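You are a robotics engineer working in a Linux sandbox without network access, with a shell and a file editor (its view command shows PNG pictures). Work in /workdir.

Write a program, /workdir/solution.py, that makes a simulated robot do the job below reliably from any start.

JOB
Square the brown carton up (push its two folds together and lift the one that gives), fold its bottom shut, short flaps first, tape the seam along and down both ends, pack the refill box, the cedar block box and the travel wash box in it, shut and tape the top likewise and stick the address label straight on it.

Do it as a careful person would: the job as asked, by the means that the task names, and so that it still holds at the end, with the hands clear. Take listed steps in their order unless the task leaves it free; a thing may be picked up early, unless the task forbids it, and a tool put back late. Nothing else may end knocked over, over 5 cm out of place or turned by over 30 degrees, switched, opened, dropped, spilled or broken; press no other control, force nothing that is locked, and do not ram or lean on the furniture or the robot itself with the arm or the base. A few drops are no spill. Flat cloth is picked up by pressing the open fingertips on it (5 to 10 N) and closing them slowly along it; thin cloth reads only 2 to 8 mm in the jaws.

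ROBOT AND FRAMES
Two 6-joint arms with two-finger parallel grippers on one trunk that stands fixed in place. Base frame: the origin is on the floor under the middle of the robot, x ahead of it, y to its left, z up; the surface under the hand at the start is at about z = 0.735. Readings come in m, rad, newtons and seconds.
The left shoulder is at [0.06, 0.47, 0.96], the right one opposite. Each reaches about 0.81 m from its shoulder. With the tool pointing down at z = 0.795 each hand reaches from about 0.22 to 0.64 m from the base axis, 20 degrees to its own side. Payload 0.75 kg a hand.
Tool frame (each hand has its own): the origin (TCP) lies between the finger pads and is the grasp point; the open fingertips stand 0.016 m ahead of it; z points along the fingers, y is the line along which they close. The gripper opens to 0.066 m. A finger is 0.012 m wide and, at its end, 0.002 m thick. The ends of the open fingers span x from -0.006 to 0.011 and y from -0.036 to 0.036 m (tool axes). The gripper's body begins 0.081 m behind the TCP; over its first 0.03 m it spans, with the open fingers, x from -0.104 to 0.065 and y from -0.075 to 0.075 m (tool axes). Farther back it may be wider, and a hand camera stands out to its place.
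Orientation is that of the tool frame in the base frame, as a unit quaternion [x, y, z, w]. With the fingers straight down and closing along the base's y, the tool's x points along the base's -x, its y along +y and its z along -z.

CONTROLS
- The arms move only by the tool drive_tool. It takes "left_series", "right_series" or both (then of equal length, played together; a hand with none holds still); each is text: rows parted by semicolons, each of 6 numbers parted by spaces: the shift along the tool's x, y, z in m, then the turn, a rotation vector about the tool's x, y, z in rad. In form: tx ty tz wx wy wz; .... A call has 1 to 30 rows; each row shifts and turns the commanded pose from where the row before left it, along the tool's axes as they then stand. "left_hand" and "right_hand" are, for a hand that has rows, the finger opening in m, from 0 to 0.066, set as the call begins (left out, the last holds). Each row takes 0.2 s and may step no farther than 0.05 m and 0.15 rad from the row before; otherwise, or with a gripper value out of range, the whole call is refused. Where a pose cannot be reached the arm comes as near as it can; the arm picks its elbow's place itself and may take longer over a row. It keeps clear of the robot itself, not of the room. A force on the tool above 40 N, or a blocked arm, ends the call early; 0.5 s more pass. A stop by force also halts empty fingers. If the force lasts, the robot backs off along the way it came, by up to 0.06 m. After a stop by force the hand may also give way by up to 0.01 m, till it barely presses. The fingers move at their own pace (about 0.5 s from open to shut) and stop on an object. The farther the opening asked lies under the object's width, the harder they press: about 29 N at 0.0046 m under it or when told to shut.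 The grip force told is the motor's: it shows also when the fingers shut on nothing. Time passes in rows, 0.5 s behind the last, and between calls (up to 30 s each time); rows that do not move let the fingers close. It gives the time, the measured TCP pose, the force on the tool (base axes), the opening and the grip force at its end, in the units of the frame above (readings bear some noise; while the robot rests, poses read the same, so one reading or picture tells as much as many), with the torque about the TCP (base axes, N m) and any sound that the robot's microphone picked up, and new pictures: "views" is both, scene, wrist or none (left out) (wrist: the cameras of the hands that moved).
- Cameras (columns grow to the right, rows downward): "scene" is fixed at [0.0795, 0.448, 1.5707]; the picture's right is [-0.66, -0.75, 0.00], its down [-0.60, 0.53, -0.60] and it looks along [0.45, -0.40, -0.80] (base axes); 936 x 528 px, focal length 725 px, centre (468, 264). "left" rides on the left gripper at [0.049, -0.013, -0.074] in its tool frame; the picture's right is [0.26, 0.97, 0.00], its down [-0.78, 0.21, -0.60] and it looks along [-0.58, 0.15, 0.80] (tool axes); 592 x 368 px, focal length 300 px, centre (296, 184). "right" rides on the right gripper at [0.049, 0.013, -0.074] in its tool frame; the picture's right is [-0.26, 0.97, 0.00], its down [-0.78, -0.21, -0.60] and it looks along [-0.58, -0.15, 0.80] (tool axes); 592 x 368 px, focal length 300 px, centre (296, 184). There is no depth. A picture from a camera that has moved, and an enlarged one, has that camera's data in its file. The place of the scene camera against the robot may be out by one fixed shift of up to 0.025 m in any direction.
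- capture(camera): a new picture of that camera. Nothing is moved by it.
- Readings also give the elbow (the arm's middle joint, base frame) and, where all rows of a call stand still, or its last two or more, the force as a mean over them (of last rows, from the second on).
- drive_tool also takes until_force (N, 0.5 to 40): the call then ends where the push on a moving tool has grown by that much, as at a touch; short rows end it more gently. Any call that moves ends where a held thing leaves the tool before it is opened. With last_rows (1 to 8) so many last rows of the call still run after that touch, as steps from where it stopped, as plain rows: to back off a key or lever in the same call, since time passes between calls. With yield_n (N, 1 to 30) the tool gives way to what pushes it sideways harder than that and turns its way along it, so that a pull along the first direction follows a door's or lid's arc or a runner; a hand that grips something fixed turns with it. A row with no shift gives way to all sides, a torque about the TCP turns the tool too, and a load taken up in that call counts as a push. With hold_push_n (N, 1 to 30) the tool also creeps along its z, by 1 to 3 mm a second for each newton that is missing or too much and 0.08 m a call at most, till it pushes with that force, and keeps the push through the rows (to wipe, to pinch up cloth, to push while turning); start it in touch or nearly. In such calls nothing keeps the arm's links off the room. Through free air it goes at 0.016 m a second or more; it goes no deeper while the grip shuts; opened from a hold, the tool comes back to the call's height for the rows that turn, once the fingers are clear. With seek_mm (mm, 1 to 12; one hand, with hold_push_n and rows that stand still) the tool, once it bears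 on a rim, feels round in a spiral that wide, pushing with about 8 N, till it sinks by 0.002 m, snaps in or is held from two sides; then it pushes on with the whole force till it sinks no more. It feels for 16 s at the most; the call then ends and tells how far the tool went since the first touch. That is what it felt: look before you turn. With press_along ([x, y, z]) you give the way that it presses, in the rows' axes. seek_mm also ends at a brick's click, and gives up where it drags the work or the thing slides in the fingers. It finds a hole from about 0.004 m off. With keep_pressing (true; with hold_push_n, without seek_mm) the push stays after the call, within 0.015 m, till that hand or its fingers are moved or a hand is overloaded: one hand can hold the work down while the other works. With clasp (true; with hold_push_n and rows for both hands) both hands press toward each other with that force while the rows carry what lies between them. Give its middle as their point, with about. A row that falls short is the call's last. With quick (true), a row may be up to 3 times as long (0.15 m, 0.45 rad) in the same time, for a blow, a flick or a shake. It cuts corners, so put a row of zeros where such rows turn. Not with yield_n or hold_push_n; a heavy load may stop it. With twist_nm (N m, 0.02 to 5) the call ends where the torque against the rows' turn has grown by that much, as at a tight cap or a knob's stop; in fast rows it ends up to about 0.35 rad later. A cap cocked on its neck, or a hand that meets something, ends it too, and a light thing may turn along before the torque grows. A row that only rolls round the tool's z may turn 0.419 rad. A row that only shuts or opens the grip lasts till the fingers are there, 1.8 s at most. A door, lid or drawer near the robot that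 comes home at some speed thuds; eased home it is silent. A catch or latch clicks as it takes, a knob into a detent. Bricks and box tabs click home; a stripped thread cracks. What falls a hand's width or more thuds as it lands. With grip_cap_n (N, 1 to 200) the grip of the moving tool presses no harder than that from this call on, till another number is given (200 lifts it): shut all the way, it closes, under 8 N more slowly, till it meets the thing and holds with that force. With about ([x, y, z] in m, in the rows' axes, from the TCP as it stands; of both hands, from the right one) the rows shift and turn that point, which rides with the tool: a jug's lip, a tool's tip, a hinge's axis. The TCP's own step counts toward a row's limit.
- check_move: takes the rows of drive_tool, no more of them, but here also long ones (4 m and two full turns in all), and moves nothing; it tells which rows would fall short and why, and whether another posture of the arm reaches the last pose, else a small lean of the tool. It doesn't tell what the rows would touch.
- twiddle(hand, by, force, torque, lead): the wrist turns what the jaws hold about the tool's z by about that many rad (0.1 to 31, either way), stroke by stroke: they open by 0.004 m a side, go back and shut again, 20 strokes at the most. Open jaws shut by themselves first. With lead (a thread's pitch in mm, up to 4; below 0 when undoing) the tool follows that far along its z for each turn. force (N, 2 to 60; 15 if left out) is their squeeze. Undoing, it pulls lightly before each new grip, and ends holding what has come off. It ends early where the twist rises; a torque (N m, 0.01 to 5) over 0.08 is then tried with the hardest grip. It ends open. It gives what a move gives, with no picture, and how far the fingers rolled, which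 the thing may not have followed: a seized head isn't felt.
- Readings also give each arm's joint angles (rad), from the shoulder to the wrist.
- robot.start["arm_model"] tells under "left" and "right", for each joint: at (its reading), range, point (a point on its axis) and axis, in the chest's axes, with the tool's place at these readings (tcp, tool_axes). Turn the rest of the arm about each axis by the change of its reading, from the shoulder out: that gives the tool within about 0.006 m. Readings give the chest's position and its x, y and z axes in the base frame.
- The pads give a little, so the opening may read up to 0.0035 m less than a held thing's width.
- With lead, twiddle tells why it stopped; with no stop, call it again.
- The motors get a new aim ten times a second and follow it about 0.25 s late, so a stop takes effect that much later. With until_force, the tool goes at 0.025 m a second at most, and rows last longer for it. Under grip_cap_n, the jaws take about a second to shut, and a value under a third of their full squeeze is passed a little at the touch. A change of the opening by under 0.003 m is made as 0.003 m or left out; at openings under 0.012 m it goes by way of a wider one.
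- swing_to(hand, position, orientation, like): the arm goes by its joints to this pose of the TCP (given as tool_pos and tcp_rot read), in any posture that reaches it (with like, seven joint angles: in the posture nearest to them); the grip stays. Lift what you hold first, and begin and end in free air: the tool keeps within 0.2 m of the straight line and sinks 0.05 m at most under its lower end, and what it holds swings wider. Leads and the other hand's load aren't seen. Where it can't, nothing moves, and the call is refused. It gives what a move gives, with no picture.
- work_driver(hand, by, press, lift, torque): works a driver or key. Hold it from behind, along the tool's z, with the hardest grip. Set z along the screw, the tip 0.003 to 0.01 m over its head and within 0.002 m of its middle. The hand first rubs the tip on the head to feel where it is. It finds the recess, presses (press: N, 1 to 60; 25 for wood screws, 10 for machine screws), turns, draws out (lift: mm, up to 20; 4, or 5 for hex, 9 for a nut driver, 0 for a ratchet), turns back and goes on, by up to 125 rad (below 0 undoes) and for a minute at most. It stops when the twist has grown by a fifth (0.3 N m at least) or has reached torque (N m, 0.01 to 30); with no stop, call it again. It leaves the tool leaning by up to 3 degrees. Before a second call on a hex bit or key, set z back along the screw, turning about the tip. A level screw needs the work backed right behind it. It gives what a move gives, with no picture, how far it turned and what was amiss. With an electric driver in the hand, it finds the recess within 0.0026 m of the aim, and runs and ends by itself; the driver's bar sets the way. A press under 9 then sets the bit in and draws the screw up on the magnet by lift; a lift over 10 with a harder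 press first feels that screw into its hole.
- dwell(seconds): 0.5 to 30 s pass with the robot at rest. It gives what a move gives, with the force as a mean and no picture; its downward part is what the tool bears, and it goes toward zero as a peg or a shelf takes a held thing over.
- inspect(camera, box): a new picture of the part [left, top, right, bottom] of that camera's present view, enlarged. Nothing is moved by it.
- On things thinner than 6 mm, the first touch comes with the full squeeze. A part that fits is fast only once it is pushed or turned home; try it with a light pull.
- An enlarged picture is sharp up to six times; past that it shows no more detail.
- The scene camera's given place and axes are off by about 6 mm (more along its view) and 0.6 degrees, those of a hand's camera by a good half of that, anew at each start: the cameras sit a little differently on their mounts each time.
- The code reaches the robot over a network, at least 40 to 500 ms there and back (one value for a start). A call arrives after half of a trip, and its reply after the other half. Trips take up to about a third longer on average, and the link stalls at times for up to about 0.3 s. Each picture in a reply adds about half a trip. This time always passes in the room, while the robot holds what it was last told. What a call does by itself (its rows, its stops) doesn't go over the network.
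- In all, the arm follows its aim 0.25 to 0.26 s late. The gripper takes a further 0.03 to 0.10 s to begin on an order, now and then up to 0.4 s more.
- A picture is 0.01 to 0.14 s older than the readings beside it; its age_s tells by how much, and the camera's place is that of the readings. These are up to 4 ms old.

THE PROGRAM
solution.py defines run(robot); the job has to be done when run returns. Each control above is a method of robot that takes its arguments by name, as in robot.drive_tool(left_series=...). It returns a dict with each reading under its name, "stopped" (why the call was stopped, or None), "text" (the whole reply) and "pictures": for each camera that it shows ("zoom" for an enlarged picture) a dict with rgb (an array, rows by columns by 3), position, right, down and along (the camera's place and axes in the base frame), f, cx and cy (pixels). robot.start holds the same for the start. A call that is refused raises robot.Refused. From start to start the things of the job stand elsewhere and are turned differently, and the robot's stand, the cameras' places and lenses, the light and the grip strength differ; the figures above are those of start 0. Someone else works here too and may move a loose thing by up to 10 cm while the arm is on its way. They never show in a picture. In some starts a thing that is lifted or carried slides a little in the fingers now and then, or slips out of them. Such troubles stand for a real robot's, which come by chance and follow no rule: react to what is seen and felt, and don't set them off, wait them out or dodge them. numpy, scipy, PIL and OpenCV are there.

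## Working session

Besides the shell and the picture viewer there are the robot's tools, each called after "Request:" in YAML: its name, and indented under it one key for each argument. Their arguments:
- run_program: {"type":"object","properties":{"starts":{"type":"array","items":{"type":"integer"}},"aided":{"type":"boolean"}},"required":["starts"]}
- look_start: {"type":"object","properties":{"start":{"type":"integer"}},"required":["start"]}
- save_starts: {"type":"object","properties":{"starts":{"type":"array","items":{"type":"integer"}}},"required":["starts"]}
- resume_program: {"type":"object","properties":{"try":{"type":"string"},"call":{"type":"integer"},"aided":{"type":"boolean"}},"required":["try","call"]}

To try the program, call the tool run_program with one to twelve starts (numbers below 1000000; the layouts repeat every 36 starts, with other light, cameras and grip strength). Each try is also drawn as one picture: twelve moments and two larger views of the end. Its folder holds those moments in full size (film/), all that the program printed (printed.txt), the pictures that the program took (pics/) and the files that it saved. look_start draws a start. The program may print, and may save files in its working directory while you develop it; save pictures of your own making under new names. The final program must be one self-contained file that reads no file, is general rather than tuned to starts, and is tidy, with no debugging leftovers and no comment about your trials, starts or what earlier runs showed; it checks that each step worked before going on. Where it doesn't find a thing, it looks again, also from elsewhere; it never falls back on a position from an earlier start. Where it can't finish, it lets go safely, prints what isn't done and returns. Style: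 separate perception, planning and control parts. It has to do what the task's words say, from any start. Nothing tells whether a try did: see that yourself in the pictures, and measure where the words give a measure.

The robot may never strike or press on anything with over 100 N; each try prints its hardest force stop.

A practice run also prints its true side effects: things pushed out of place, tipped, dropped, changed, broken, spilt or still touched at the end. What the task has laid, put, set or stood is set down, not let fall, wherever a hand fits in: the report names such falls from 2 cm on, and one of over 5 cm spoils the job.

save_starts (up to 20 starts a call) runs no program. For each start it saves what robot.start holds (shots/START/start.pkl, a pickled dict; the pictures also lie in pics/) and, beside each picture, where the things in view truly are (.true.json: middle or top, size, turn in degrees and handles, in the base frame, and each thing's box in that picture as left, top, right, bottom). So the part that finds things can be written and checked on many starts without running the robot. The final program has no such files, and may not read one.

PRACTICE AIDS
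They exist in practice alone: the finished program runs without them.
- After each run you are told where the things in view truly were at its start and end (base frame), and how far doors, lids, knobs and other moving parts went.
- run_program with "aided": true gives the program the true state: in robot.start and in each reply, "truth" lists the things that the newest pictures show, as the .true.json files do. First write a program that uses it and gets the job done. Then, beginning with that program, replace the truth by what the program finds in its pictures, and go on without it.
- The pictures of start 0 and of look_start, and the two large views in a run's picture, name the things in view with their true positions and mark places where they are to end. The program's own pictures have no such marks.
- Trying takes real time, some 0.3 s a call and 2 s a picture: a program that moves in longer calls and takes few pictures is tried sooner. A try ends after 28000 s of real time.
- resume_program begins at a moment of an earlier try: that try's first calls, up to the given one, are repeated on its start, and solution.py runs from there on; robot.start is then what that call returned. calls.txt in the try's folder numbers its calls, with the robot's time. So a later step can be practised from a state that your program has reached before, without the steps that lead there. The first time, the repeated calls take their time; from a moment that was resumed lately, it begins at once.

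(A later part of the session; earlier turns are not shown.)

```bash
cd /workdir && cat src/c_vision.py
```

```text
# ----------------------------------------------------------------------------
# Perception: pictures, and one estimate of the things and of the robot's own errors
# ----------------------------------------------------------------------------
def ramp(value, low, high):
    return np.clip((value - low) / (high - low), 0, 1)


def log_colours(rgb):
    """Warmth (red over blue), greenness and brightness of each pixel."""
    red, green, blue = np.log(cv2.split(rgb + 4))
    return np.dstack([red - blue, green - (red + blue) / 2, (red + green + blue) / 3])


def colour_map(colours, name):
    """How much each pixel looks like the named colour, given its colours against the table's."""
    warm, green, bright = cv2.split(colours)
    if name == "white":
        return ramp(bright, 0.15, 0.3) * ramp(-np.abs(warm), -0.48, -0.38)
    if name == "dark":
        return ramp(-bright, 0.45, 0.75)
    if name == "card":
        return ramp(warm, 0.28, 0.42) * ramp(green, -0.18, -0.1) * ramp(-green, -0.35, -0.28)
    if name == "green":
        return ramp(green, 0.1, 0.18) * ramp(2 * green - warm, 0.05, 0.2) * ramp(bright, -1.6, -1.3)
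    if name == "blue":
        return ramp(-warm, 0.2, 0.35) * np.maximum(ramp(bright, -0.8, -0.5), ramp(-warm, 0.55, 0.7))
    red = ramp(-green, 0.1, 0.2) * ramp(warm, 0.25, 0.45) * ramp(bright, -1.9, -1.6)
    return red if name == "red" else np.maximum(red, ramp(warm, 0.85, 1.05))


def sample(image, points):
    return cv2.remap(image, points.astype(np.float32), None, cv2.INTER_LINEAR,
                     borderMode=cv2.BORDER_REPLICATE)


def paint(canvas, outlines):
    for corners in outlines:
        hull = cv2.convexHull(np.clip(corners * 8, -2e5, 2e5).astype(np.int32))
        cv2.fillConvexPoly(canvas, hull, 1, shift=3)
    return canvas


class View:
    """One picture: its camera, its colours, and what the robot hides in it."""

    NEAR = 0.02

    def __init__(self, picture, camera, joints):
        self.camera = camera
        self.rgb = cv2.GaussianBlur(picture["rgb"].astype(np.float32), (0, 0), 0.7)
        self.size = self.rgb.shape[:2]
        self.focal, self.centre = picture["f"], vec(picture["cx"], picture["cy"]) - 0.5
        self.given = Pose(vec(*picture["position"]), frame(vec(*picture["along"]), vec(*picture["right"])))
        self.joints = joints.get(camera)
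        if self.joints is not None:
            tool = tool_pose(camera, self.joints)
            self.mount = Pose(tool.R.T @ (self.given.p - tool.p), tool.R.T @ self.given.R)
        self.colours = log_colours(self.rgb)
        self.robot = np.zeros(self.size, np.uint8)

    def pose(self, errors):
        """The camera's true pose for the given errors of its mount and of its arm."""
        if self.joints is None:
            return Pose(self.given.p + errors[:3], turn(errors[3:6]) @ self.given.R)
        tool = tool_pose(self.camera, self.joints + errors[6:12] + errors[12:])
        return Pose(tool.p + tool.R @ (self.mount.p + errors[:3]),
                    tool.R @ turn(errors[3:6]) @ self.mount.R)

    def project(self, pose, points):
        """Pixels and depths of points."""
        local = (points - pose.p) @ pose.R
        depth = np.maximum(local[..., 2:], self.NEAR)
        return self.centre + self.focal * local[..., :2] / depth, depth[..., 0]

    def table_colour(self, pose):
        """Median colour of the bare table top, or None if too little of it shows."""
        grid = np.mgrid[0.26:0.7:0.008, -0.5:0.6:0.008].reshape(2, -1).T
        pixels, depth = self.project(pose, np.c_[grid, np.full(len(grid), TABLE)])
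        shown = (pixels > 0).all(1) & (pixels < self.size[::-1]).all(1) & (depth > self.NEAR)
        if shown.sum() < 100:
            return None
        colours = sample(self.colours, pixels[None, shown])[0]
        grey = (np.abs(colours[:, 0] - 0.06) < 0.25) & (np.abs(colours[:, 1] - 0.02) < 0.12)
        colours = colours[grey & (colours[:, 2] > np.log(70))]
        return np.median(colours, 0) if len(colours) > 100 else None

    def cover_balls(self, pose, centres, radii):
        pixels, depth = self.project(pose, centres)
        for pixel, distance, radius in zip(pixels, depth, radii):
            if distance > radius + self.NEAR:
                size = self.focal * (radius + 0.012) / distance
                cv2.circle(self.robot, tuple(int(v) for v in pixel), int(size), 1, -1)

    def cover_solid(self, pose, corners):
        """Marks what a convex solid hides; the part of it behind the camera is cut off."""
        depth = (corners - pose.p) @ pose.R[:, 2] - self.NEAR
        cuts = [a + (b - a) * da / (da - db) for a, da in zip(corners, depth) if da > 0
                for b, db in zip(corners, depth) if db <= 0]
        if depth.max() > 0:
            paint(self.robot, [self.project(pose, np.vstack([corners[depth > 0], *cuts]))[0]])


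class Fit:
    """Fits a thing's outline to a picture. The unknowns are in standard deviations of the estimate."""

    def __init__(self, view, thing, mean, root, camera_size, in_front):
        self.view, self.thing, self.mean, self.root, self.split = view, thing, mean, root, camera_size
        self.cuts = np.cumsum([len(part) for part in thing.parts(mean[camera_size:])])[:-1]
        self.millimetre = view.focal * 0.001 / np.median(self.corners(np.zeros(len(mean)))[1])
        self.like = colour_map(view.colours, thing.colour)
        if thing.name in BOX_SIZES:
            size = 2 * int(12 * self.millimetre) + 3
            beside = cv2.dilate(cv2.blur(self.like, (3, 3)), np.ones((size, size), np.uint8))
            self.like = np.maximum(self.like, beside * colour_map(view.colours, "white"))
        dark = (view.colours[..., 2] < -1.0) & (thing.colour not in ("white", "dark"))
        self.hidden = (((view.robot > 0) | dark) & (self.like < 0.5) | in_front).astype(np.float32)

    def corners(self, unknowns):
        state = self.mean + self.root @ unknowns
        points = np.vstack(self.thing.parts(state[self.split:]))
        return self.view.project(self.view.pose(state[:self.split]), points)

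    def slopes(self, unknowns):
        """How the corners' pixels move with each unknown."""
        here = self.corners(unknowns)[0]
        return np.stack([self.corners(unknowns + 1e-3 * step)[0] - here
                         for step in np.eye(len(unknowns))], -1) / 1e-3

    def search(self, random):
        """Rough fit: the pose whose silhouette best covers the thing's colour and nothing else."""
        unknowns = np.zeros(len(self.mean))
        slopes = self.slopes(unknowns)
        _, spread, modes = np.linalg.svd(slopes.reshape(-1, len(unknowns)), full_matrices=False)
        spread = spread / np.sqrt(len(slopes))
        modes, spread = modes[spread > 0.7], spread[spread > 0.7]
        if not len(spread):
            return unknowns
        extent = np.ptp(self.corners(unknowns)[0], axis=0).max()
        scale = min(1, max(70 / extent, 0.12))
        like, hidden = (cv2.resize(image, None, fx=scale, fy=scale, interpolation=cv2.INTER_AREA)
                        for image in (self.like, self.hidden))
        inside, around = (2 * like - 1) * (1 - hidden), ramp(like, 0.3, 1) * (1 - hidden)

        def cover(weights):
            pixels = (self.corners(weights @ modes)[0] + 0.5) * scale - 0.5
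            return paint(np.zeros(like.shape, np.uint8), np.split(pixels, self.cuts))

        area = max(cover(0 * spread).sum(), 0.1 * (extent * scale) ** 2)

        def score(weights):
            mask = cover(weights)
            ring = cv2.dilate(mask, np.ones((9, 9), np.uint8)) - mask
            fit = np.vdot(inside, mask) - np.vdot(around, ring)
            return 60 * fit / area - 0.5 * weights @ weights

        count = int(np.clip(np.prod(np.maximum(8 * spread[:3] / extent, 1)) * 60, 80, 1500))
        tried = [0 * spread] + list(random.standard_normal((count, len(spread))))
        ranked = [(score(weights), weights) for weights in tried]
        for step in np.geomspace(min(spread[0], extent / 3), 0.7 / scale, 12):
            ranked = sorted(ranked, key=lambda entry: -entry[0])[:12]
            for index in random.integers(12, size=60) * random.integers(1, 3, size=60) // 2:
                weights = ranked[index][1] + random.standard_normal(len(spread)) * np.minimum(
                    0.6, step / spread) * (random.random(len(spread)) < 0.6)
                ranked.append((score(weights), weights))
        return max(ranked, key=lambda entry: entry[0])[1] @ modes

    def outline(self, pixels, depth):
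        """Points on the silhouette: the two corners each lies between, its place and its normal."""
        parts = np.split(np.arange(len(pixels)), self.cuts)
        filled = paint(np.zeros(self.view.size, np.uint8), [pixels[part] for part in parts])
        found = []
        for part in parts:
            hull = part[cv2.convexHull(pixels[part].astype(np.float32), returnPoints=False)[:, 0]]
            for first, second in zip(hull, np.roll(hull, -1)):
                edge = pixels[second] - pixels[first]
                length = np.hypot(*edge)
                if length > 1 and min(depth[first], depth[second]) > View.NEAR:
                    count = int(min(length / 4, 400)) + 1
                    found += [(first, second, (i + 0.5) / count, edge[1] / length, -edge[0] / length,
                               length / count) for i in range(count)]
        found = np.reshape(found, (-1, 6))
        first, second = found[:, :2].T.astype(int)
        share, normal, length = found[:, 2:3], found[:, 3:5], found[:, 5]
        points = pixels[first] * (1 - share) + pixels[second] * share
        keep = (points > 5).all(1) & (points < np.array(self.view.size[::-1]) - 6).all(1)
        if keep.any():
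            keep &= sample(filled.astype(np.float32), (points + 1.8 * normal)[None])[0] < 0.3
        return first[keep], second[keep], share[keep], points[keep], normal[keep], length[keep]

    def edges(self, points, normals, span):
        """Distance along each normal to the thing's edge, whether one is there, and whether it would show."""
        steps = np.arange(-span - 4, span + 5)
        line = points[:, None] + steps[:, None] * normals[:, None]
        rgb, like, hidden = (sample(image, line) for image in (self.view.rgb, self.like, self.hidden))

        def at(values, shift):
            return values[:, 4 + shift:len(steps) - 4 + shift]

        slope = np.linalg.norm(at(rgb, 1) - at(rgb, -1), axis=-1)
        contrast = (at(like, -2) + at(like, -3) - at(like, 2) - at(like, 3)) / 2
        covered = np.maximum(at(hidden, 3), at(hidden, 4))
        merit = np.sqrt(slope) * ramp(contrast, 0.15, 0.5) * (1 - covered)
        best = np.argmax((merit * np.exp(-(steps[4:-4] / span) ** 2))[:, 1:-1], 1) + 1
        rows = np.arange(len(points))
        before, peak, after = (slope[rows, best + shift] for shift in (-1, 0, 1))
        fine = np.clip((after - before) / 2 / np.maximum(2 * peak - before - after, 1e-3), -1, 1)
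        return best - span + fine, merit[rows, best] > 1.5, covered[:, span] < 0.5

    def refine(self, unknowns):
        """Fine fit to the edges. Gives the unknowns, their precision, and the share of the outline found."""
        noise = np.hypot(0.4, 0.7 * self.millimetre)
        precision = np.eye(len(unknowns))
        for span in np.geomspace(4 + 10 * self.millimetre, 3 + 2 * self.millimetre, 6).astype(int):
            first, second, share, points, normal, length = self.outline(*self.corners(unknowns))
            if len(points) < 10:
                return unknowns, precision, 0
            offset, found, shown = self.edges(points, normal, span)
            slopes = self.slopes(unknowns)
            rows = np.einsum("nc,ncu->nu", normal, slopes[first] * (1 - share[..., None])
                             + slopes[second] * share[..., None])
            step = np.zeros(len(unknowns))
            for tolerance in np.geomspace(span / 2, 1.5 * noise, 5):
                trust = found / (1 + ((offset - rows @ step) / tolerance) ** 2) ** 2
                weight = trust * length / (10 + 25 * self.millimetre) / noise ** 2
                precision = np.eye(len(unknowns)) + rows.T @ (rows * weight[:, None])
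                step = np.linalg.solve(precision, rows.T @ (weight * offset) - unknowns)
            unknowns = unknowns + step
        matched = length @ (found & (np.abs(offset - rows @ step) < 2.5 * noise))
        return unknowns, precision, matched / max(length @ (shown | found), 80 * self.millimetre, 30)


class Estimate:
    """One Gaussian belief over named groups of unknowns."""

    def __init__(self):
        self.mean, self.cov, self.index = np.zeros(0), np.zeros((0, 0)), {}

    def __getitem__(self, name):
        return self.mean[self.index[name]]

    def spread(self, name):
        return np.sqrt(self.cov.diagonal()[self.index[name]])

    def set(self, name, mean, spread):
        """Replaces what is known of a group."""
        if name not in self.index:
            self.index[name] = len(self.mean) + np.arange(len(spread))
            self.mean, self.cov = np.pad(self.mean, (0, len(spread))), np.pad(self.cov, (0, len(spread)))
        ids = self.index[name]
        self.mean[ids] = mean
        self.cov[ids, :] = self.cov[:, ids] = 0
        self.loosen(name, spread)

    def loosen(self, name, spread):
        ids = self.index[name]
        self.cov[ids, ids] += np.square(spread)

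    def part(self, names):
        """Indices, mean and a square root of the covariance of some groups."""
        ids = np.concatenate([self.index[name] for name in names])
        return ids, self.mean[ids], np.linalg.cholesky(self.cov[np.ix_(ids, ids)] + 1e-12 * np.eye(len(ids)))

    def learn(self, ids, root, unknowns, precision):
        gain = np.linalg.solve(root, self.cov[ids]).T
        self.mean = self.mean + gain @ unknowns
        self.cov = self.cov - gain @ (np.eye(len(ids)) - np.linalg.inv(precision)) @ gain.T


# Where each thing is looked for: ranges of x and y, and the yaw with its spread.
REGIONS = {"flat carton": ((0.1, 0.7), (-0.4, 0.35), -np.pi / 2, 0.4),
           "leaflet": ((0.6, 0.95), (-0.3, 0.3), -np.pi / 2, 0.15),
           "gun": ((0.2, 0.7), (-0.7, -0.15), -1.2, 0.4),
           "label": ((0.35, 0.8), (-0.6, -0.12), 0, 0.45),
           **{name: ((0.2, 0.8), (-0.2, 0.6), 0, 1.0) for name in BOX_SIZES}}
# How far a joint may stand from its reading: all the time, and besides that from posture to posture.
JOINT_OFFSET = vec(0.02, 0.012, 0.014, 0.05, 0.03, 0.04)
PLAY = vec(0.0015, 0.0015, 0.002, 0.004, 0.004, 0.004)


class World:
    """Where the things are, and how the cameras and the arms differ from what the robot tells."""

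    def __init__(self):
        self.random = np.random.default_rng(1)
        self.estimate = Estimate()
        self.table = {}
        self.estimate.set("scene", 0, np.r_[[0.014] * 3, [0.01] * 3])
        for hand in HANDS:
            self.estimate.set(hand, 0, np.r_[[0.0035] * 3, [0.005] * 3, JOINT_OFFSET])
            self.estimate.set(hand + " play", 0, PLAY)
        self.carton = Carton()
        things = [flat_carton(), leaflet(), tape_gun(), label_on_feeder(), *map(Box, BOX_SIZES)]
        self.things = {thing.name: thing for thing in things + [self.carton, label_on_carton(), Fingers(), HeldGun()]}
        self.known, self.sought = set(), set(REGIONS)
        for thing in things:
            self.estimate.set(thing.name, 0, np.ones(3))

    def camera_groups(self, camera):
        return [camera] if camera == "scene" else [camera, camera + " play"]

    def camera_pose(self, view):
        return view.pose(self.estimate.part(self.camera_groups(view.camera))[1])

    def true_joints(self, hand, motors):
        return motors + self.estimate[hand][6:]

    def place(self, name):
        return self.things[name].pose(self.estimate[name])

    def parts(self, name):
        return self.things[name].parts(self.estimate[name])

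    def corners(self, name):
        return self.things[name].corners(self.estimate[name])

    def view(self, picture, camera, joints, openings):
        """Prepares a picture that was taken with the arms at the given readings."""
        view = View(picture, camera, joints)
        if camera in HANDS:
            self.estimate.set(camera + " play", 0, PLAY)
            for wedge in finger_wedges(openings[camera], 0.0015):
                view.cover_solid(Pose(view.mount.p + self.estimate[camera][:3], view.mount.R), wedge)
        pose = self.camera_pose(view)
        for hand in HANDS:
            if hand != camera:
                view.cover_balls(pose, *arm_balls(hand, joints[hand], openings[hand]))
        view.cover_solid(pose, block(vec(0.5, 1.4, 0.05), vec(-0.08, 0, 0.795)))
        table = view.table_colour(pose)
        if table is not None:
            self.table[camera] = table
        view.colours = view.colours - self.table.get(camera, vec(0.06, 0.02, np.log(130))).astype(np.float32)
        return view

    def in_front(self, view, name):
        """Pixels where another thing stands before this one."""
        pose = self.camera_pose(view)
        mask = np.zeros(view.size, np.uint8)
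        if name in REGIONS and "carton" in self.known and self.carton.stance != "lying":
            paint(mask, [view.project(pose, part)[0] for part in self.parts("carton")])
        return mask > 0

    def find_fingers(self, view, opening):
        """Learns from the open fingers in a hand's picture how the camera sits on the hand."""
        view = copy.copy(view)
        view.given, view.joints, view.robot = view.mount, None, np.zeros_like(view.robot)
        self.estimate.set("fingers", opening, [0.0002])
        found = self.find(view, "fingers")
        self.known.discard("fingers")
        return found

    def find_held_gun(self, view, hand):
        """Learns from a picture how the gun sits in a hand that has the given pose."""
        self.things["held gun"].hand = hand
        found = self.find(view, "held gun")
        self.known.discard("held gun")
        return found

    def seen_inside(self, view, name):
        """How large a patch of a box's colour shows in the open carton, as a share of the box's top."""
        pose = self.camera_pose(view)
        pixels, depth = view.project(pose, np.vstack(self.parts("carton")[4:8]))
        patch = paint(np.zeros(view.size, np.uint8), [pixels]) & (colour_map(view.colours, BOX_COLOURS[name]) > 0.5)
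        return patch.sum() * ((depth.max() + 0.1) / view.focal) ** 2 / BOX_SIZES[name][:2].prod()

    def patch(self, view, centre, normal, size):
        """Colours on a patch of the carton that is given from the middle of its top; none if it does not show."""
        camera, (origin, rotation) = self.camera_pose(view), self.place("carton")
        grid = np.mgrid[-0.5:0.5:15j, -0.5:0.5:15j].reshape(2, -1).T * size
        local = centre + grid @ np.array([np.cross(Y, normal), Y])
        points = origin + (carton_middle(self.carton.stance) + LONG_HINGE + CARD) * Z + local @ rotation.T
        pixels, depth = view.project(camera, points)
        shown = ((pixels > 2).all(1) & (pixels < vec(*view.size[::-1]) - 3).all(1) & (depth > View.NEAR)
                 & (sample(view.robot, pixels[None])[0] == 0))
        if shown.mean() < 0.6 or unit(camera.p - points.mean(0)) @ rotation @ normal < 0.25:
            return None
        return sample(view.colours, pixels[None, shown])[0]

    def seam_is_shut(self, view):
        """Whether the middle of the top shows as even card, with no more than a slit in it."""
        colours = self.patch(view, 0.01 * X, Z, vec(0.04, 0.04))
        if colours is None:
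            return False
        dev("  seam", np.percentile(colours[:, 2] - np.median(colours[:, 2]), [5, 10, 15, 25, 75, 90]), np.median(colours, 0))
        return bool((np.abs(colours[:, 2] - np.median(colours[:, 2])) < 0.35).mean() > 0.82
                    and colour_map(colours[None], "card").mean() > 0.7)

    def tape_contrast(self, view):
        """For each tape spot that shows: how much redder it is than the card beside it."""
        def redness(centre, normal):
            colours = self.patch(view, centre, normal, vec(0.01, 0.02))
            return None if colours is None else np.median(colours[:, 0] / 2 - colours[:, 1])

        found = {}
        for spot, (centre, normal) in enumerate(TAPE_SPOTS):
            middle, *sides = (redness(centre + across * Y, normal) for across in (0, -0.05, 0.05))
            sides = [side for side in sides if side is not None]
            if middle is not None and sides:
                found[spot] = middle - np.mean(sides)
        return found

    def shown(self, view, name):
        """The share of a thing that should show; one that fills half of the picture counts as whole."""
        pose = self.camera_pose(view)
        outlines = [pixels for pixels, depth in (view.project(pose, part) for part in self.parts(name))
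                    if depth.max() > View.NEAR]
        if not outlines:
            return 0
        areas = [cv2.contourArea(cv2.convexHull(pixels.astype(np.float32))) for pixels in [np.vstack(outlines)] + outlines]
        free = paint(np.zeros(view.size, np.uint8), outlines) & (view.robot == 0) & ~self.in_front(view, name)
        return free.sum() / max(min(areas[0], sum(areas[1:]), 0.5 * free.size), 1)

    def see(self, view, name):
        """Finds a thing where it is expected, or else anywhere in the picture."""
        if name in self.known:
            shown = self.shown(view, name)
            if shown > 0.25 and self.find(view, name):
                return True
            if shown < 0.5:
                return False
        return self.discover(view, name)

    def discover(self, view, name):
        """Looks for a thing wherever it may lie, starting from the patches of its colour."""
        thing, pose, state = self.things[name], self.camera_pose(view), self.estimate[name].copy()
        x_range, y_range, yaw, yaw_spread = REGIONS.get(name) or (
            state[0] + vec(-0.25, 0.25), state[1] + vec(-0.25, 0.25), state[2], 0.3)
        taken = np.zeros(view.size, np.uint8)
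        for other in self.known - {name}:
            paint(taken, [view.project(pose, part)[0] for part in self.parts(other)])
        mask = (colour_map(view.colours, thing.colour) > 0.5) & (cv2.dilate(taken, np.ones((7, 7))) == 0)
        rows, columns = np.nonzero(cv2.morphologyEx(mask.astype(np.uint8), cv2.MORPH_OPEN, np.ones((2, 2))))
        rays = np.c_[(np.c_[columns, rows] - view.centre) / view.focal, np.ones(len(rows))] @ pose.R.T
        rays = rays[rays[:, 2] < -0.1]
        corners = np.vstack(thing.shape(state))
        middle, size = corners.mean(0), np.ptp(corners, axis=0).max()
        points = pose.p + rays * ((TABLE + middle[2] - pose.p[2]) / rays[:, 2:])
        points = points[(points[:, 0] > x_range[0]) & (points[:, 0] < x_range[1])
                        & (points[:, 1] > y_range[0]) & (points[:, 1] < y_range[1])]
        saved = self.estimate.mean.copy(), self.estimate.cov.copy(), set(self.known), set(self.sought)
        for _ in range(3):
            if len(points) < 30:
                break
            some = points[::len(points) // 400 + 1]
            seed = some[np.argmax((np.linalg.norm(some - some[:, None], axis=-1) < 0.45 * size).sum(1))]
            near = np.linalg.norm(points - seed, axis=1) < 0.6 * size
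            state[:3] = np.r_[(points[near].mean(0) - spin(2, yaw) @ middle)[:2], yaw]
            self.estimate.set(name, state, np.r_[[0.01 + 0.15 * size] * 2, yaw_spread, self.estimate.spread(name)[3:]])
            if self.find(view, name) and self.shown(view, name) > 0.5:
                return True
            self.estimate.mean, self.estimate.cov, self.known, self.sought = copy.deepcopy(saved)
            points = points[~near]
        return False

    def find(self, view, name):
        """Fits a thing to a picture and learns from it; tells whether it was found."""
        groups = self.camera_groups(view.camera)
        ids, mean, root = self.estimate.part(groups + [name])
        fit = Fit(view, self.things[name], mean, root, len(ids) - len(self.estimate[name]),
                  self.in_front(view, name))
        unknowns, precision, share = fit.refine(fit.search(self.random))
        dev_fit(self, name, fit, unknowns, share)
        if share < 0.55 or unknowns @ unknowns > 30:
            return False
        self.estimate.learn(ids, root, unknowns, precision)
        self.known.add(name)
        self.sought.discard(name)
        return True
```

```bash
cd /workdir && cat src/d_plan.py src/e_poses.py
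```

```text
# ----------------------------------------------------------------------------
# Planning: free ways for the arms, and places to look from
# ----------------------------------------------------------------------------
Obstacle = namedtuple("Obstacle", "pose low high")
BASE_FRAME = Pose(np.zeros(3), np.eye(3))
FURNITURE = [Obstacle(BASE_FRAME, vec(-2, -2, 0), vec(2, 2, TABLE)),
             Obstacle(BASE_FRAME, vec(-2, -2, 0), vec(0.17, 2, 0.82)),
             Obstacle(BASE_FRAME, vec(-2, -2, 0), vec(2, -0.7, 3))]
SOUGHT_HEIGHT = (0.08, 0.27)
JOINT_COST = vec(1.5, 1.5, 1.2, 0.6, 0.8, 0.4)
HAND_CAMERA = {hand: Pose(vec(0.049, 0.013 * side, -0.074),
                          frame(vec(-0.58, -0.15 * side, 0.8), vec(-0.26 * side, 0.97, 0)))
               for hand, side in MIRROR.items()}


def joint_line(start, end, step):
    count = int(np.abs((end - start) * JOINT_COST).max() / step) + 1
    return np.linspace(start, end, count + 1)


def around(pose, corners):
    local = (corners - pose.p) @ pose.R
    return Obstacle(pose, local.min(0), local.max(0))


def room(hand, centres, radii, obstacles):
    """Least distance of an arm's balls from the obstacles, and of its hand from its own base."""
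    centres, radii = centres[..., 2:, :], radii[2:]
    base = np.linalg.norm(centres - SHOULDER[hand] + 0.06 * Z, axis=-1) - 0.1
    gaps = [np.where(np.arange(len(radii)) > 7, base, 1)]
    for pose, low, high in obstacles:
        local = (centres - pose.p) @ pose.R
        outside = np.maximum(low - local, local - high)
        gaps.append(np.linalg.norm(np.maximum(outside, 0), axis=-1) + np.minimum(outside.max(-1), 0))
    return (np.min(gaps, 0) - radii).min(-1)


class Planner:
    def __init__(self, world, arms):
        self.world, self.arms = world, arms
        self.random = np.random.default_rng(2)

    def obstacles(self, ignore):
        found = list(FURNITURE)
        for name in self.world.sought:
            x_range, y_range = REGIONS[name][:2]
            found.append(Obstacle(BASE_FRAME, *np.c_[x_range, y_range, (0, TABLE + SOUGHT_HEIGHT[name == "leaflet"])]))
        for name in sorted(self.world.known.difference(ignore)):
            pose, corners = self.world.place(name), self.world.corners(name)
            if name == "leaflet":
                face = Pose((corners[0] + corners[2]) / 2, frame(corners[1] - corners[0], pose.R[:, 0]))
                found.append(Obstacle(face, vec(-0.21, 0, 0), vec(0.21, 0.3, 0.297)))
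            elif name == "gun":
                found += [around(pose, pose.p + part @ pose.R.T) for part in self.world.things[name].pieces]
            else:
                found.append(around(pose, corners))
        return found

    def clearance(self, hand, joints, ignore=()):
        """Least distance of an arm, and of what it holds, from everything else, for each posture."""
        arm, other = self.arms[hand], self.arms[OTHER[hand]]
        centres, radii = arm_balls(hand, np.atleast_2d(joints), arm.opening, arm.held)
        others, sizes = arm_balls(other.hand, other.joints, other.opening, other.held)
        apart = (np.linalg.norm(centres[:, :, None] - others, axis=-1) - sizes).min(-1) - radii
        return np.minimum(room(hand, centres, radii, self.obstacles(ignore)), apart.min(-1) - 0.01)

    def can_take(self, hand, pose, opening, obstacles, margin=0.003):
        """Whether an arm by itself can comfortably take a pose."""
        joints = postures(hand, pose)[0]
        return (reach(hand, pose) < 0.593 and joint_margin(joints) > 0.1 and joints[4] > 0.25
                and room(hand, *arm_balls(hand, joints, opening), obstacles) > margin)

    def route(self, hand, start, end, ignore=(), margin=0.035):
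        """Postures between which the arm may move by its joints, the last one being `end`."""
        ends = np.array([start, end])
        tight = self.clearance(hand, ends, ignore) - 0.004

        def free(first, second):
            line = joint_line(first, second, 0.05)
            away = np.abs((line[:, None] - ends) * JOINT_COST).max(-1)
            needed = np.minimum((tight + 0.06 * away).min(1), margin)
            return bool((self.clearance(hand, line, ignore) > needed).all())

        def length(*stops):
            return np.linalg.norm(np.diff(stops, axis=0) * JOINT_COST, axis=1).sum()

        if free(start, end):
            return [end]
        for spread in (0.3, 0.5, 0.8):
            share = np.clip(self.random.uniform(-0.3, 1.3, (600, 1)), 0, 1)
            vias = start + share * (end - start) + self.random.normal(0, spread, (600, 6)) * (
                self.random.uniform(0.3, 1, (600, 1)))
            vias = np.clip(vias, JOINT_LOW + 0.3, JOINT_HIGH - 0.3)
            if min(start[4], end[4]) > 0:
                vias[:, 4] = np.maximum(vias[:, 4], 0.25)
            vias = sorted(vias[self.clearance(hand, vias, ignore) > margin],
                          key=lambda via: length(start, via, end))[:150]
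            firsts, lasts = [], []
            for via in vias:
                reached, leads = free(start, via), free(via, end)
                if reached and leads:
                    return [via, end]
                firsts += [via] * reached
                lasts += [via] * leads
            for first, last in sorted(((a, b) for a in firsts[:12] for b in lasts[:12]),
                                      key=lambda pair: length(start, *pair, end)):
                if free(first, last):
                    return [first, last, end]
        raise Failed(f"there is no free way for the {hand} arm")

    def viewpoint(self, hand, points, near, distance, loose, side):
        """A free posture, as like `near` as may be, in which the hand's camera shows the points from that side."""
        mount = HAND_CAMERA[hand]

        def cost(joints):
            tool = tool_pose(hand, joints)
            local = ((points - tool.p[:, None]) @ tool.R - mount.p) @ mount.R
            depth = np.maximum(local[..., 2], 0.02)
            across, down = local[..., 0] / depth, local[..., 1] / depth
            beyond = (np.maximum(np.abs(across) - 0.8, 0) + np.maximum(-down - 0.5, 0)
                      + np.maximum(down + 0.15 - 0.35 * ramp(-np.abs(across), -0.4, -0.2), 0))
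            sight = tool.p + tool.R @ mount.p - points.mean(0)
            aside = np.linalg.norm(side) - sight @ side / np.linalg.norm(sight, axis=1)
            return (12 * aside + 12 * np.minimum(beyond, 1.5).mean(1) + 3 * np.log(depth.mean(1) / distance) ** 2
                    + np.square((joints - near) * JOINT_COST).sum(1) / loose
                    + 300 * np.maximum(0.045 - self.clearance(hand, joints), 0)
                    + 20 * np.maximum(0.3 - joints[:, 4] * np.sign(near[4]), 0))

        best = near[None]
        for spread in np.geomspace(0.6, 0.04, 9):
            tried = best[self.random.integers(len(best), size=250)] + self.random.normal(0, spread, (250, 6))
            tried = np.clip(np.vstack([best, tried]), JOINT_LOW + vec(0.15, 0.15, 0.55, 0.15, 0.15, 0.15),
                            JOINT_HIGH - 0.15)
            best = tried[np.argsort(cost(tried))[:15]]
        return best[0]


# ----------------------------------------------------------------------------
# Planning: hand poses for each piece of work
# ----------------------------------------------------------------------------
DOWN = frame(-Z, -X)
PARKED = {"left": Pose(vec(0.27, 0.6, 1.08), DOWN), "right": Pose(vec(0.26, -0.55, 1.1), DOWN)}
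# Where the standing carton is worked on (x, y, yaw): both arms reach all of its seam there.
WORK_SPOT = {"bottom up": vec(0.345, -0.035, np.radians(-34.5)), "upright": vec(0.355, 0, np.radians(-33))}
LEFT_FOLD, RIGHT_FOLD = -0.11, 0.26
ROLLER_IN_HAND = GUN_IN_HAND.p + GUN_IN_HAND.R @ GUN_ROLLER
GUN_BALLS = [np.r_[GUN_IN_HAND.p + GUN_IN_HAND.R @ vec(x, y, 0), radius] for x, y, radius in (
    (0.035, 0.01, 0.062), (0.1, -0.02, 0.042), (0.135, -0.045, 0.036), (-0.125, -0.017, 0.03))]
GUN_HANDLE = 0.023

# How a box is held: the tool's lean along it and across it, and how far the tips are behind its middle.
Grasp = namedtuple("Grasp", "lean roll offset")
MOVING_GRASPS = sorted((Grasp(lean, roll, 0) for lean in range(-35, 56, 5) for roll in range(-20, 21, 5)),
                       key=lambda grasp: abs(grasp.lean - 15) + 2.5 * abs(grasp.roll))
# How a box goes in: its grasp, the rail's place along the carton, and the height of what it rests on.
Packing = namedtuple("Packing", "grasp rail floor")
PACKING = {"refill box": Packing(Grasp(-5, 0, -0.025), -0.022, 0.008),
           "travel wash box": Packing(Grasp(22, 0, 0.008), 0.012, 0.008),
           "cedar block box": Packing(Grasp(15, 0, 0), -0.028, 0.048)}
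# How the label is taken: the tool's pitch, which of its sides is up, and the wrist's posture.
LabelHold = namedtuple("LabelHold", "pitch side flipped")
LABEL_DEPTH, LABEL_ACROSS = 0.019, -0.035


def chisel(inward, tilt, x_near, lean=0):
    """Points down and by `tilt` along `inward`, closes in that plane, and leans toward its x by `lean`."""
    side = np.cross(Z, inward)
    return frame(swing(-Z, inward, tilt), side * np.sign(side @ x_near)) @ spin(1, -np.radians(lean))


def slanted(forward, lean):
    """Points down and by `lean` along `forward`, and closes across that plane."""
    return frame(swing(-Z, forward, lean), -forward)


def backed_off(pose, distance):
    return shifted(pose, -distance * pose.R[:, 2])


def box_pose(state, grasp):
    """The tool's pose on a box that lies at (x, y, yaw)."""
    forward, roll = heading(state[2]), np.radians(grasp.roll)
    tips = vec(state[0], state[1], TABLE + 0.014 + 0.012 * abs(np.sin(roll))) - grasp.offset * forward
    return tips_at(tips, slanted(forward, grasp.lean) @ spin(0, roll))


def gun_grasp(place, lean=35):
    """The tool's pose on the handle of the lying gun."""
    forward = place.R[:, 0]
    pointing = swing(-Z, forward, lean)
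    return Pose(place.p + place.R @ vec(-0.058, -0.017, GUN_HEIGHT) + 0.008 * pointing, frame(pointing, forward))


def label_grasp(place, hold, depth, height):
    """The tool's pose with its tips `depth` past the free edge of the label and `height` over it."""
    forward, side = place.R[:, 0], place.R[:, 1]
    tips = place.p + (depth - LABEL_SIZE[0] / 2) * forward + (LABEL_HEIGHT + height) * Z
    return tips_at(tips, frame(swing(forward, -Z, hold.pitch), -hold.side * side))


class Site:
    """The carton's axes on the table, and hand poses that are given in them."""

    def __init__(self, state, stance="lying"):
        self.state, self.stance = vec(*state[:3]), stance
        self.centre, self.along = vec(state[0], state[1], TABLE), heading(state[2])
        self.across = np.cross(Z, self.along)
        self.short_hinge = carton_middle(stance) + SHORT_HINGE
        self.long_hinge = carton_middle(stance) + LONG_HINGE
        self.top = self.long_hinge + CARD

    def at(self, along, across, height):
        return self.centre + along * self.along + across * self.across + height * Z

    def local(self, point):
        return (point - self.centre) @ np.column_stack([self.along, self.across, Z])

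    def area(self, along, across):
        return np.array([self.at(a, b, 0) for a in along for b in across])

    def solid(self):
        """The standing carton, with its long flaps half shut, as an obstacle."""
        half = vec(HALF_LENGTH + CARD, HALF_WIDTH + CARD, self.top + 0.05)
        return Obstacle(Pose(self.centre, spin(2, self.state[2])), -half, half)

    def toward(self, other, share):
        return Site(self.state + share * (other.state - self.state), self.stance)

    def drag_finger(self, hand, height):
        """The shut fingers on top of the flat carton, near the fold on their own side."""
        tips = self.at(LEFT_FOLD + 0.03 if hand == "left" else RIGHT_FOLD - 0.03, -0.045, height)
        return tips_at(tips, slanted(unit(flat(tips - SHOULDER[hand])), 8))

    def fold_finger(self, hand, along, height, tilt=25):
        """On a fold of the flat carton: the shut left fingers, or the outer one of the open right hand."""
        inward = -MIRROR[hand] * self.along
        spread = WIDE_OPEN / 2 * swing(inward, Z, tilt) * (hand == "right")
        return tips_at(self.at(along, 0, height) + spread, chisel(inward, tilt, -X))

    def flap_pinch(self, hinge, pitch, lean=28):
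        """On the middle of a long flap that points to the robot at a pitch of 0, and up at 90."""
        to_hinge = swing(self.across, -Z, pitch)
        return Pose(hinge - 0.053 * to_hinge, frame(swing(to_hinge, self.along, lean), -self.along))

    def short_flap_pad(self, hand, angle, radius, gap, tilt, opening):
        """The pad of the outer finger on the outside of a short flap that is folded by `angle`."""
        inward = -MIRROR[hand] * self.along
        pad = (self.at(MIRROR[hand] * (HALF_LENGTH + CARD / 2), 0, self.short_hinge)
               + radius * swing(Z, inward, angle) + gap * swing(-inward, Z, angle))
        return tips_at(pad + opening / 2 * swing(inward, Z, tilt), self.over_end(hand, tilt))

    def over_end(self, hand, tilt):
        return chisel(-MIRROR[hand] * self.along, tilt, -MIRROR[hand] * self.across, 13 * (hand == "right"))

    def astride_end(self, hand, inset, height):
        """The open fingers astride an end wall."""
        tips = self.at(MIRROR[hand] * (HALF_LENGTH + CARD / 2 - inset), 0.012, self.short_hinge + height)
        return tips_at(tips, self.over_end(hand, 0))

    def end_pinch(self, side, angle):
        """On the near end of the front (-1) or back (1) long flap, which is folded by `angle`."""
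        flap = swing(Z, -side * self.across, angle)
        tips = self.at(0.021 - HALF_LENGTH, side * (HALF_WIDTH + CARD / 2), self.long_hinge) + 0.05 * flap
        return tips_at(tips, frame(swing(-flap, self.along, 67), flap))

    def long_flap_press(self, side, angle, height=0.0):
        """The shut right fingers on the front (-1) or back (1) long flap."""
        inward = -side * self.across
        tips = (self.at(0.03, side * HALF_WIDTH, self.long_hinge + height) + 0.055 * swing(Z, inward, angle)
                + CARD * swing(-inward, Z, angle))
        return tips_at(tips, chisel(self.across, 12, self.along, 5))

    def astride_seam(self, along, across, height, lean=35):
        """The left hand from the near end, one finger on each long flap."""
        return tips_at(self.at(along, across, self.top + height), frame(swing(-Z, self.along, lean), self.along))

    def side_hold(self, along, across, height):
        """The left hand from behind the carton, out of the tape gun's way."""
        return tips_at(self.at(along, across, self.top + height), frame(swing(-Z, -self.across, 45), Z))

    def roller(self, gun, along, height, lean, roll=0):
        """The hand that holds the gun, with the roller over the seam; the handle leans back by `lean`."""
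        forward, back = swing(-Z, -self.along, lean), swing(self.along, -Z, lean)
        orientation = turn(np.radians(roll) * back) @ frame(np.cross(forward, back), forward) @ gun.R.T
        return Pose(self.at(along, 0, self.top + height) - orientation @ (gun.p + gun.R @ GUN_ROLLER), orientation)

    def clasp(self, hand, height, turned, gap=0.0):
        """Shut fingers on the middle of a long wall, rolled with the carton."""
        inward = MIRROR[hand] * self.across
        roll = np.radians(MIRROR[hand] * (turned + (88 if hand == "left" else -92)))
        return tips_at(self.at(0, 0, height) - (HALF_WIDTH + CARD + gap) * inward,
                       frame(swing(inward, -Z, 10), -Z) @ spin(2, roll))

    def inside(self, slew, lean, along, height):
        """The left hand along the open carton's diagonal, given by the middle of the gripper's rail."""
        orientation = slanted(swing(self.along, -self.across, slew), lean)
        return Pose(self.at(along, 0, height) + 0.091 * orientation[:, 2], orientation)

    def label_hold(self, hold, along, height):
        """The right hand with the label over the front flap; it is centred at an `along` of zero."""
        tips = self.at(along + LABEL_SIZE[0] / 2 - LABEL_DEPTH, LABEL_ACROSS, self.top + height)
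        return tips_at(tips, frame(swing(-self.along, -Z, 28), hold.side * self.across))


class Layout:
    """Decides where the things have to lie for the work, and how to take them."""

    def __init__(self, world, planner):
        self.world, self.planner = world, planner

    def others(self, *names):
        return [self.world.corners(name) for name in sorted(self.world.known.difference(names))]

    def gun_place(self, home, stance):
        """The place nearest to its home where the gun can be taken beside the standing carton."""
        obstacles = self.planner.obstacles(["gun", "carton"]) + [Site(WORK_SPOT[stance], stance).solid()]
        gun, others = self.world.things["gun"], self.others("gun", "carton", "flat carton")
        shifts = itertools.product(np.arange(-0.06, 0.061, 0.01), np.arange(-0.1, 0.011, 0.01),
                                   np.radians(np.arange(-15, 16, 5)))
        for shift in sorted(shifts, key=lambda shift: np.linalg.norm(vec(1, 1, 0.15) * shift)):
            state = home + shift
            corners, moved = gun.corners(state), np.linalg.norm(shift) > 1e-3
            if moved and (corners[:, 0].min() < 0.25 or corners[:, 1].min() < -0.67
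                          or min(footprint_gap(corners, other) for other in others) < 0.02):
                continue
            if self.planner.can_take("right", gun_grasp(gun.pose(state)), 0.055, obstacles[1:], 0.015):
                return state
        return home

    def label_hold(self):
        """The flattest way of taking the label that leaves the hand room and lets it reach the carton."""
        obstacles, place = self.planner.obstacles(["label"]), self.world.place("label")
        site = Site(self.world.estimate["carton"], "upright")

        def merit(hold):
            poses = [label_grasp(place, hold, *stop) for stop in ((-0.015, 0.01), (LABEL_DEPTH, 0), (0, 0.08))]
            joints = np.array([postures("right", pose)[hold.flipped] for pose in poses])
            sticking = postures("right", site.label_hold(hold, 0, 0.01))[0]
            free = min(room("right", *arm_balls("right", joints, 0.02), obstacles).min(), 0.012)
            margin = min(joint_margin(joints), joint_margin(sticking), np.abs(joints[:, 4]).min(), 0.2)
            return 100 * free + 10 * margin - 0.01 * hold.pitch - 0.1 * hold.flipped + 0.02 * hold.side

        return max((LabelHold(*hold) for hold in itertools.product(range(16, 37, 4), (1, -1), (0, 1))), key=merit)

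    def flat_place(self):
        """The nearest place for the flat carton at which both hands can work on its folds."""
        here, gun = self.world.estimate["flat carton"], self.world.corners("gun")
        places = [vec(*place) for place in itertools.product(
            np.arange(0.4, 0.461, 0.01), np.arange(0.03, 0.151, 0.01), np.radians(np.arange(-98, -83, 2)))]
        places.sort(key=lambda place: np.linalg.norm(vec(1, 1, 0.2) * (place - here)))
        obstacles = self.planner.obstacles(["flat carton", *BOX_SIZES])[len(FURNITURE):]
        for place in places:
            site = Site(place)
            finger = postures("right", site.fold_finger("right", RIGHT_FOLD + 0.016, 0))[0]
            if (footprint_gap(site.area((0, RIGHT_FOLD), (-0.14, 0.14)), gun) > 0.015
                    and room("right", *arm_balls("right", finger, WIDE_OPEN), obstacles) > 0.004):
                return place
        return places[0]

    def work_areas(self):
        """The parts of the table that have to be free of boxes, each with its margin."""
        upright = Site(WORK_SPOT["upright"])
        areas = [(Site(spot).area((-0.113, 0.113), (-0.078, 0.078)), 0.04) for spot in WORK_SPOT.values()]
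        areas.append((upright.area((-0.04, 0.04), (0, 0.2)), 0.02))
        if "flat carton" in self.world.known:
            place = self.flat_place()
            swept = np.vstack([self.world.corners("flat carton"), self.world.things["flat carton"].corners(place)])
            areas += [(swept, 0.012), (Site(place).area((LEFT_FOLD - 0.08, 0), (-0.035, 0.035)), 0.01)]
        return areas

    def in_the_way(self, name):
        corners = self.world.corners(name)
        return any(footprint_gap(corners, area) < margin for area, margin in self.work_areas())

    def box_holds(self, hand, state, grasps, obstacles):
        """The box's states, seen from either end, and the grasps in which a hand can take it."""
        for grasp in grasps:
            ends = [state + vec(0, 0, half) for half in (0, np.pi)]
            for end in sorted(ends, key=lambda end: abs(postures(hand, box_pose(end, grasp))[0][5])):
                pose = box_pose(end, grasp)
                if all(self.planner.can_take(hand, shifted(pose, lift * Z), WIDE_OPEN, obstacles)
                       for lift in (0, 0.06)):
                    yield end, grasp

    def packing_obstacles(self, name):
        if "carton" in self.world.known:
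            return self.planner.obstacles([name])
        return self.planner.obstacles([name, "flat carton"]) + [Site(WORK_SPOT["upright"], "upright").solid()]

    def packing_hold(self, name):
        return next(self.box_holds("left", self.world.estimate[name], [PACKING[name].grasp],
                                   self.packing_obstacles(name)), None)

    def box_move(self, name):
        """The hand, the box's state, the grasp and the new place for carrying a box elsewhere."""
        obstacles = self.planner.obstacles([name])
        for hand in HANDS:
            holds = list(self.box_holds(hand, self.world.estimate[name], MOVING_GRASPS, obstacles))
            for end, grasp in holds[::len(holds) // 10 + 1]:
                place = self.box_place(name, hand, end, grasp)
                if place is not None:
                    return hand, end, grasp, place
        raise Failed(f"there is no way to move the {name}")

    def box_place(self, name, hand, state, grasp):
        """A free place for a box: one to pack it from, or one to pass it on to the left hand."""
        obstacles, box = self.planner.obstacles([name]), self.world.things[name]
        if hand == "left":
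            areas = self.work_areas() + [(corners, 0.04) for corners in self.others(name, "flat carton")]
            next_grasps, next_obstacles = [PACKING[name].grasp], self.packing_obstacles(name)
        else:
            areas = [(corners, 0.005) for corners in self.others(name)]
            next_grasps, next_obstacles = MOVING_GRASPS[::3], obstacles
        places = [vec(*place) for place in itertools.product(
            np.arange(0.3, 0.61, 0.02), np.arange(-0.1, 0.51, 0.02), np.radians(np.arange(-120, 121, 15)))]
        for place in sorted(places, key=lambda place: np.linalg.norm(place[:2] - state[:2])
                            + 0.05 * abs(wrap(place[2] - state[2]))):
            corners, outward = box.corners(place), unit(flat(place - SHOULDER["left"]))
            if (corners[:, 0].min() > 0.26
                    and all(footprint_gap(corners, area) > margin + 0.015 for area, margin in areas)
                    and all(self.planner.can_take(hand, shifted(box_pose(place, grasp), lift * Z), WIDE_OPEN, obstacles)
                            for lift in (0, 0.06))
                    and all(any(self.box_holds("left", place + spare * outward, next_grasps, next_obstacles))
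                            for spare in (0.015, -0.015))):
                return place
        return None
```

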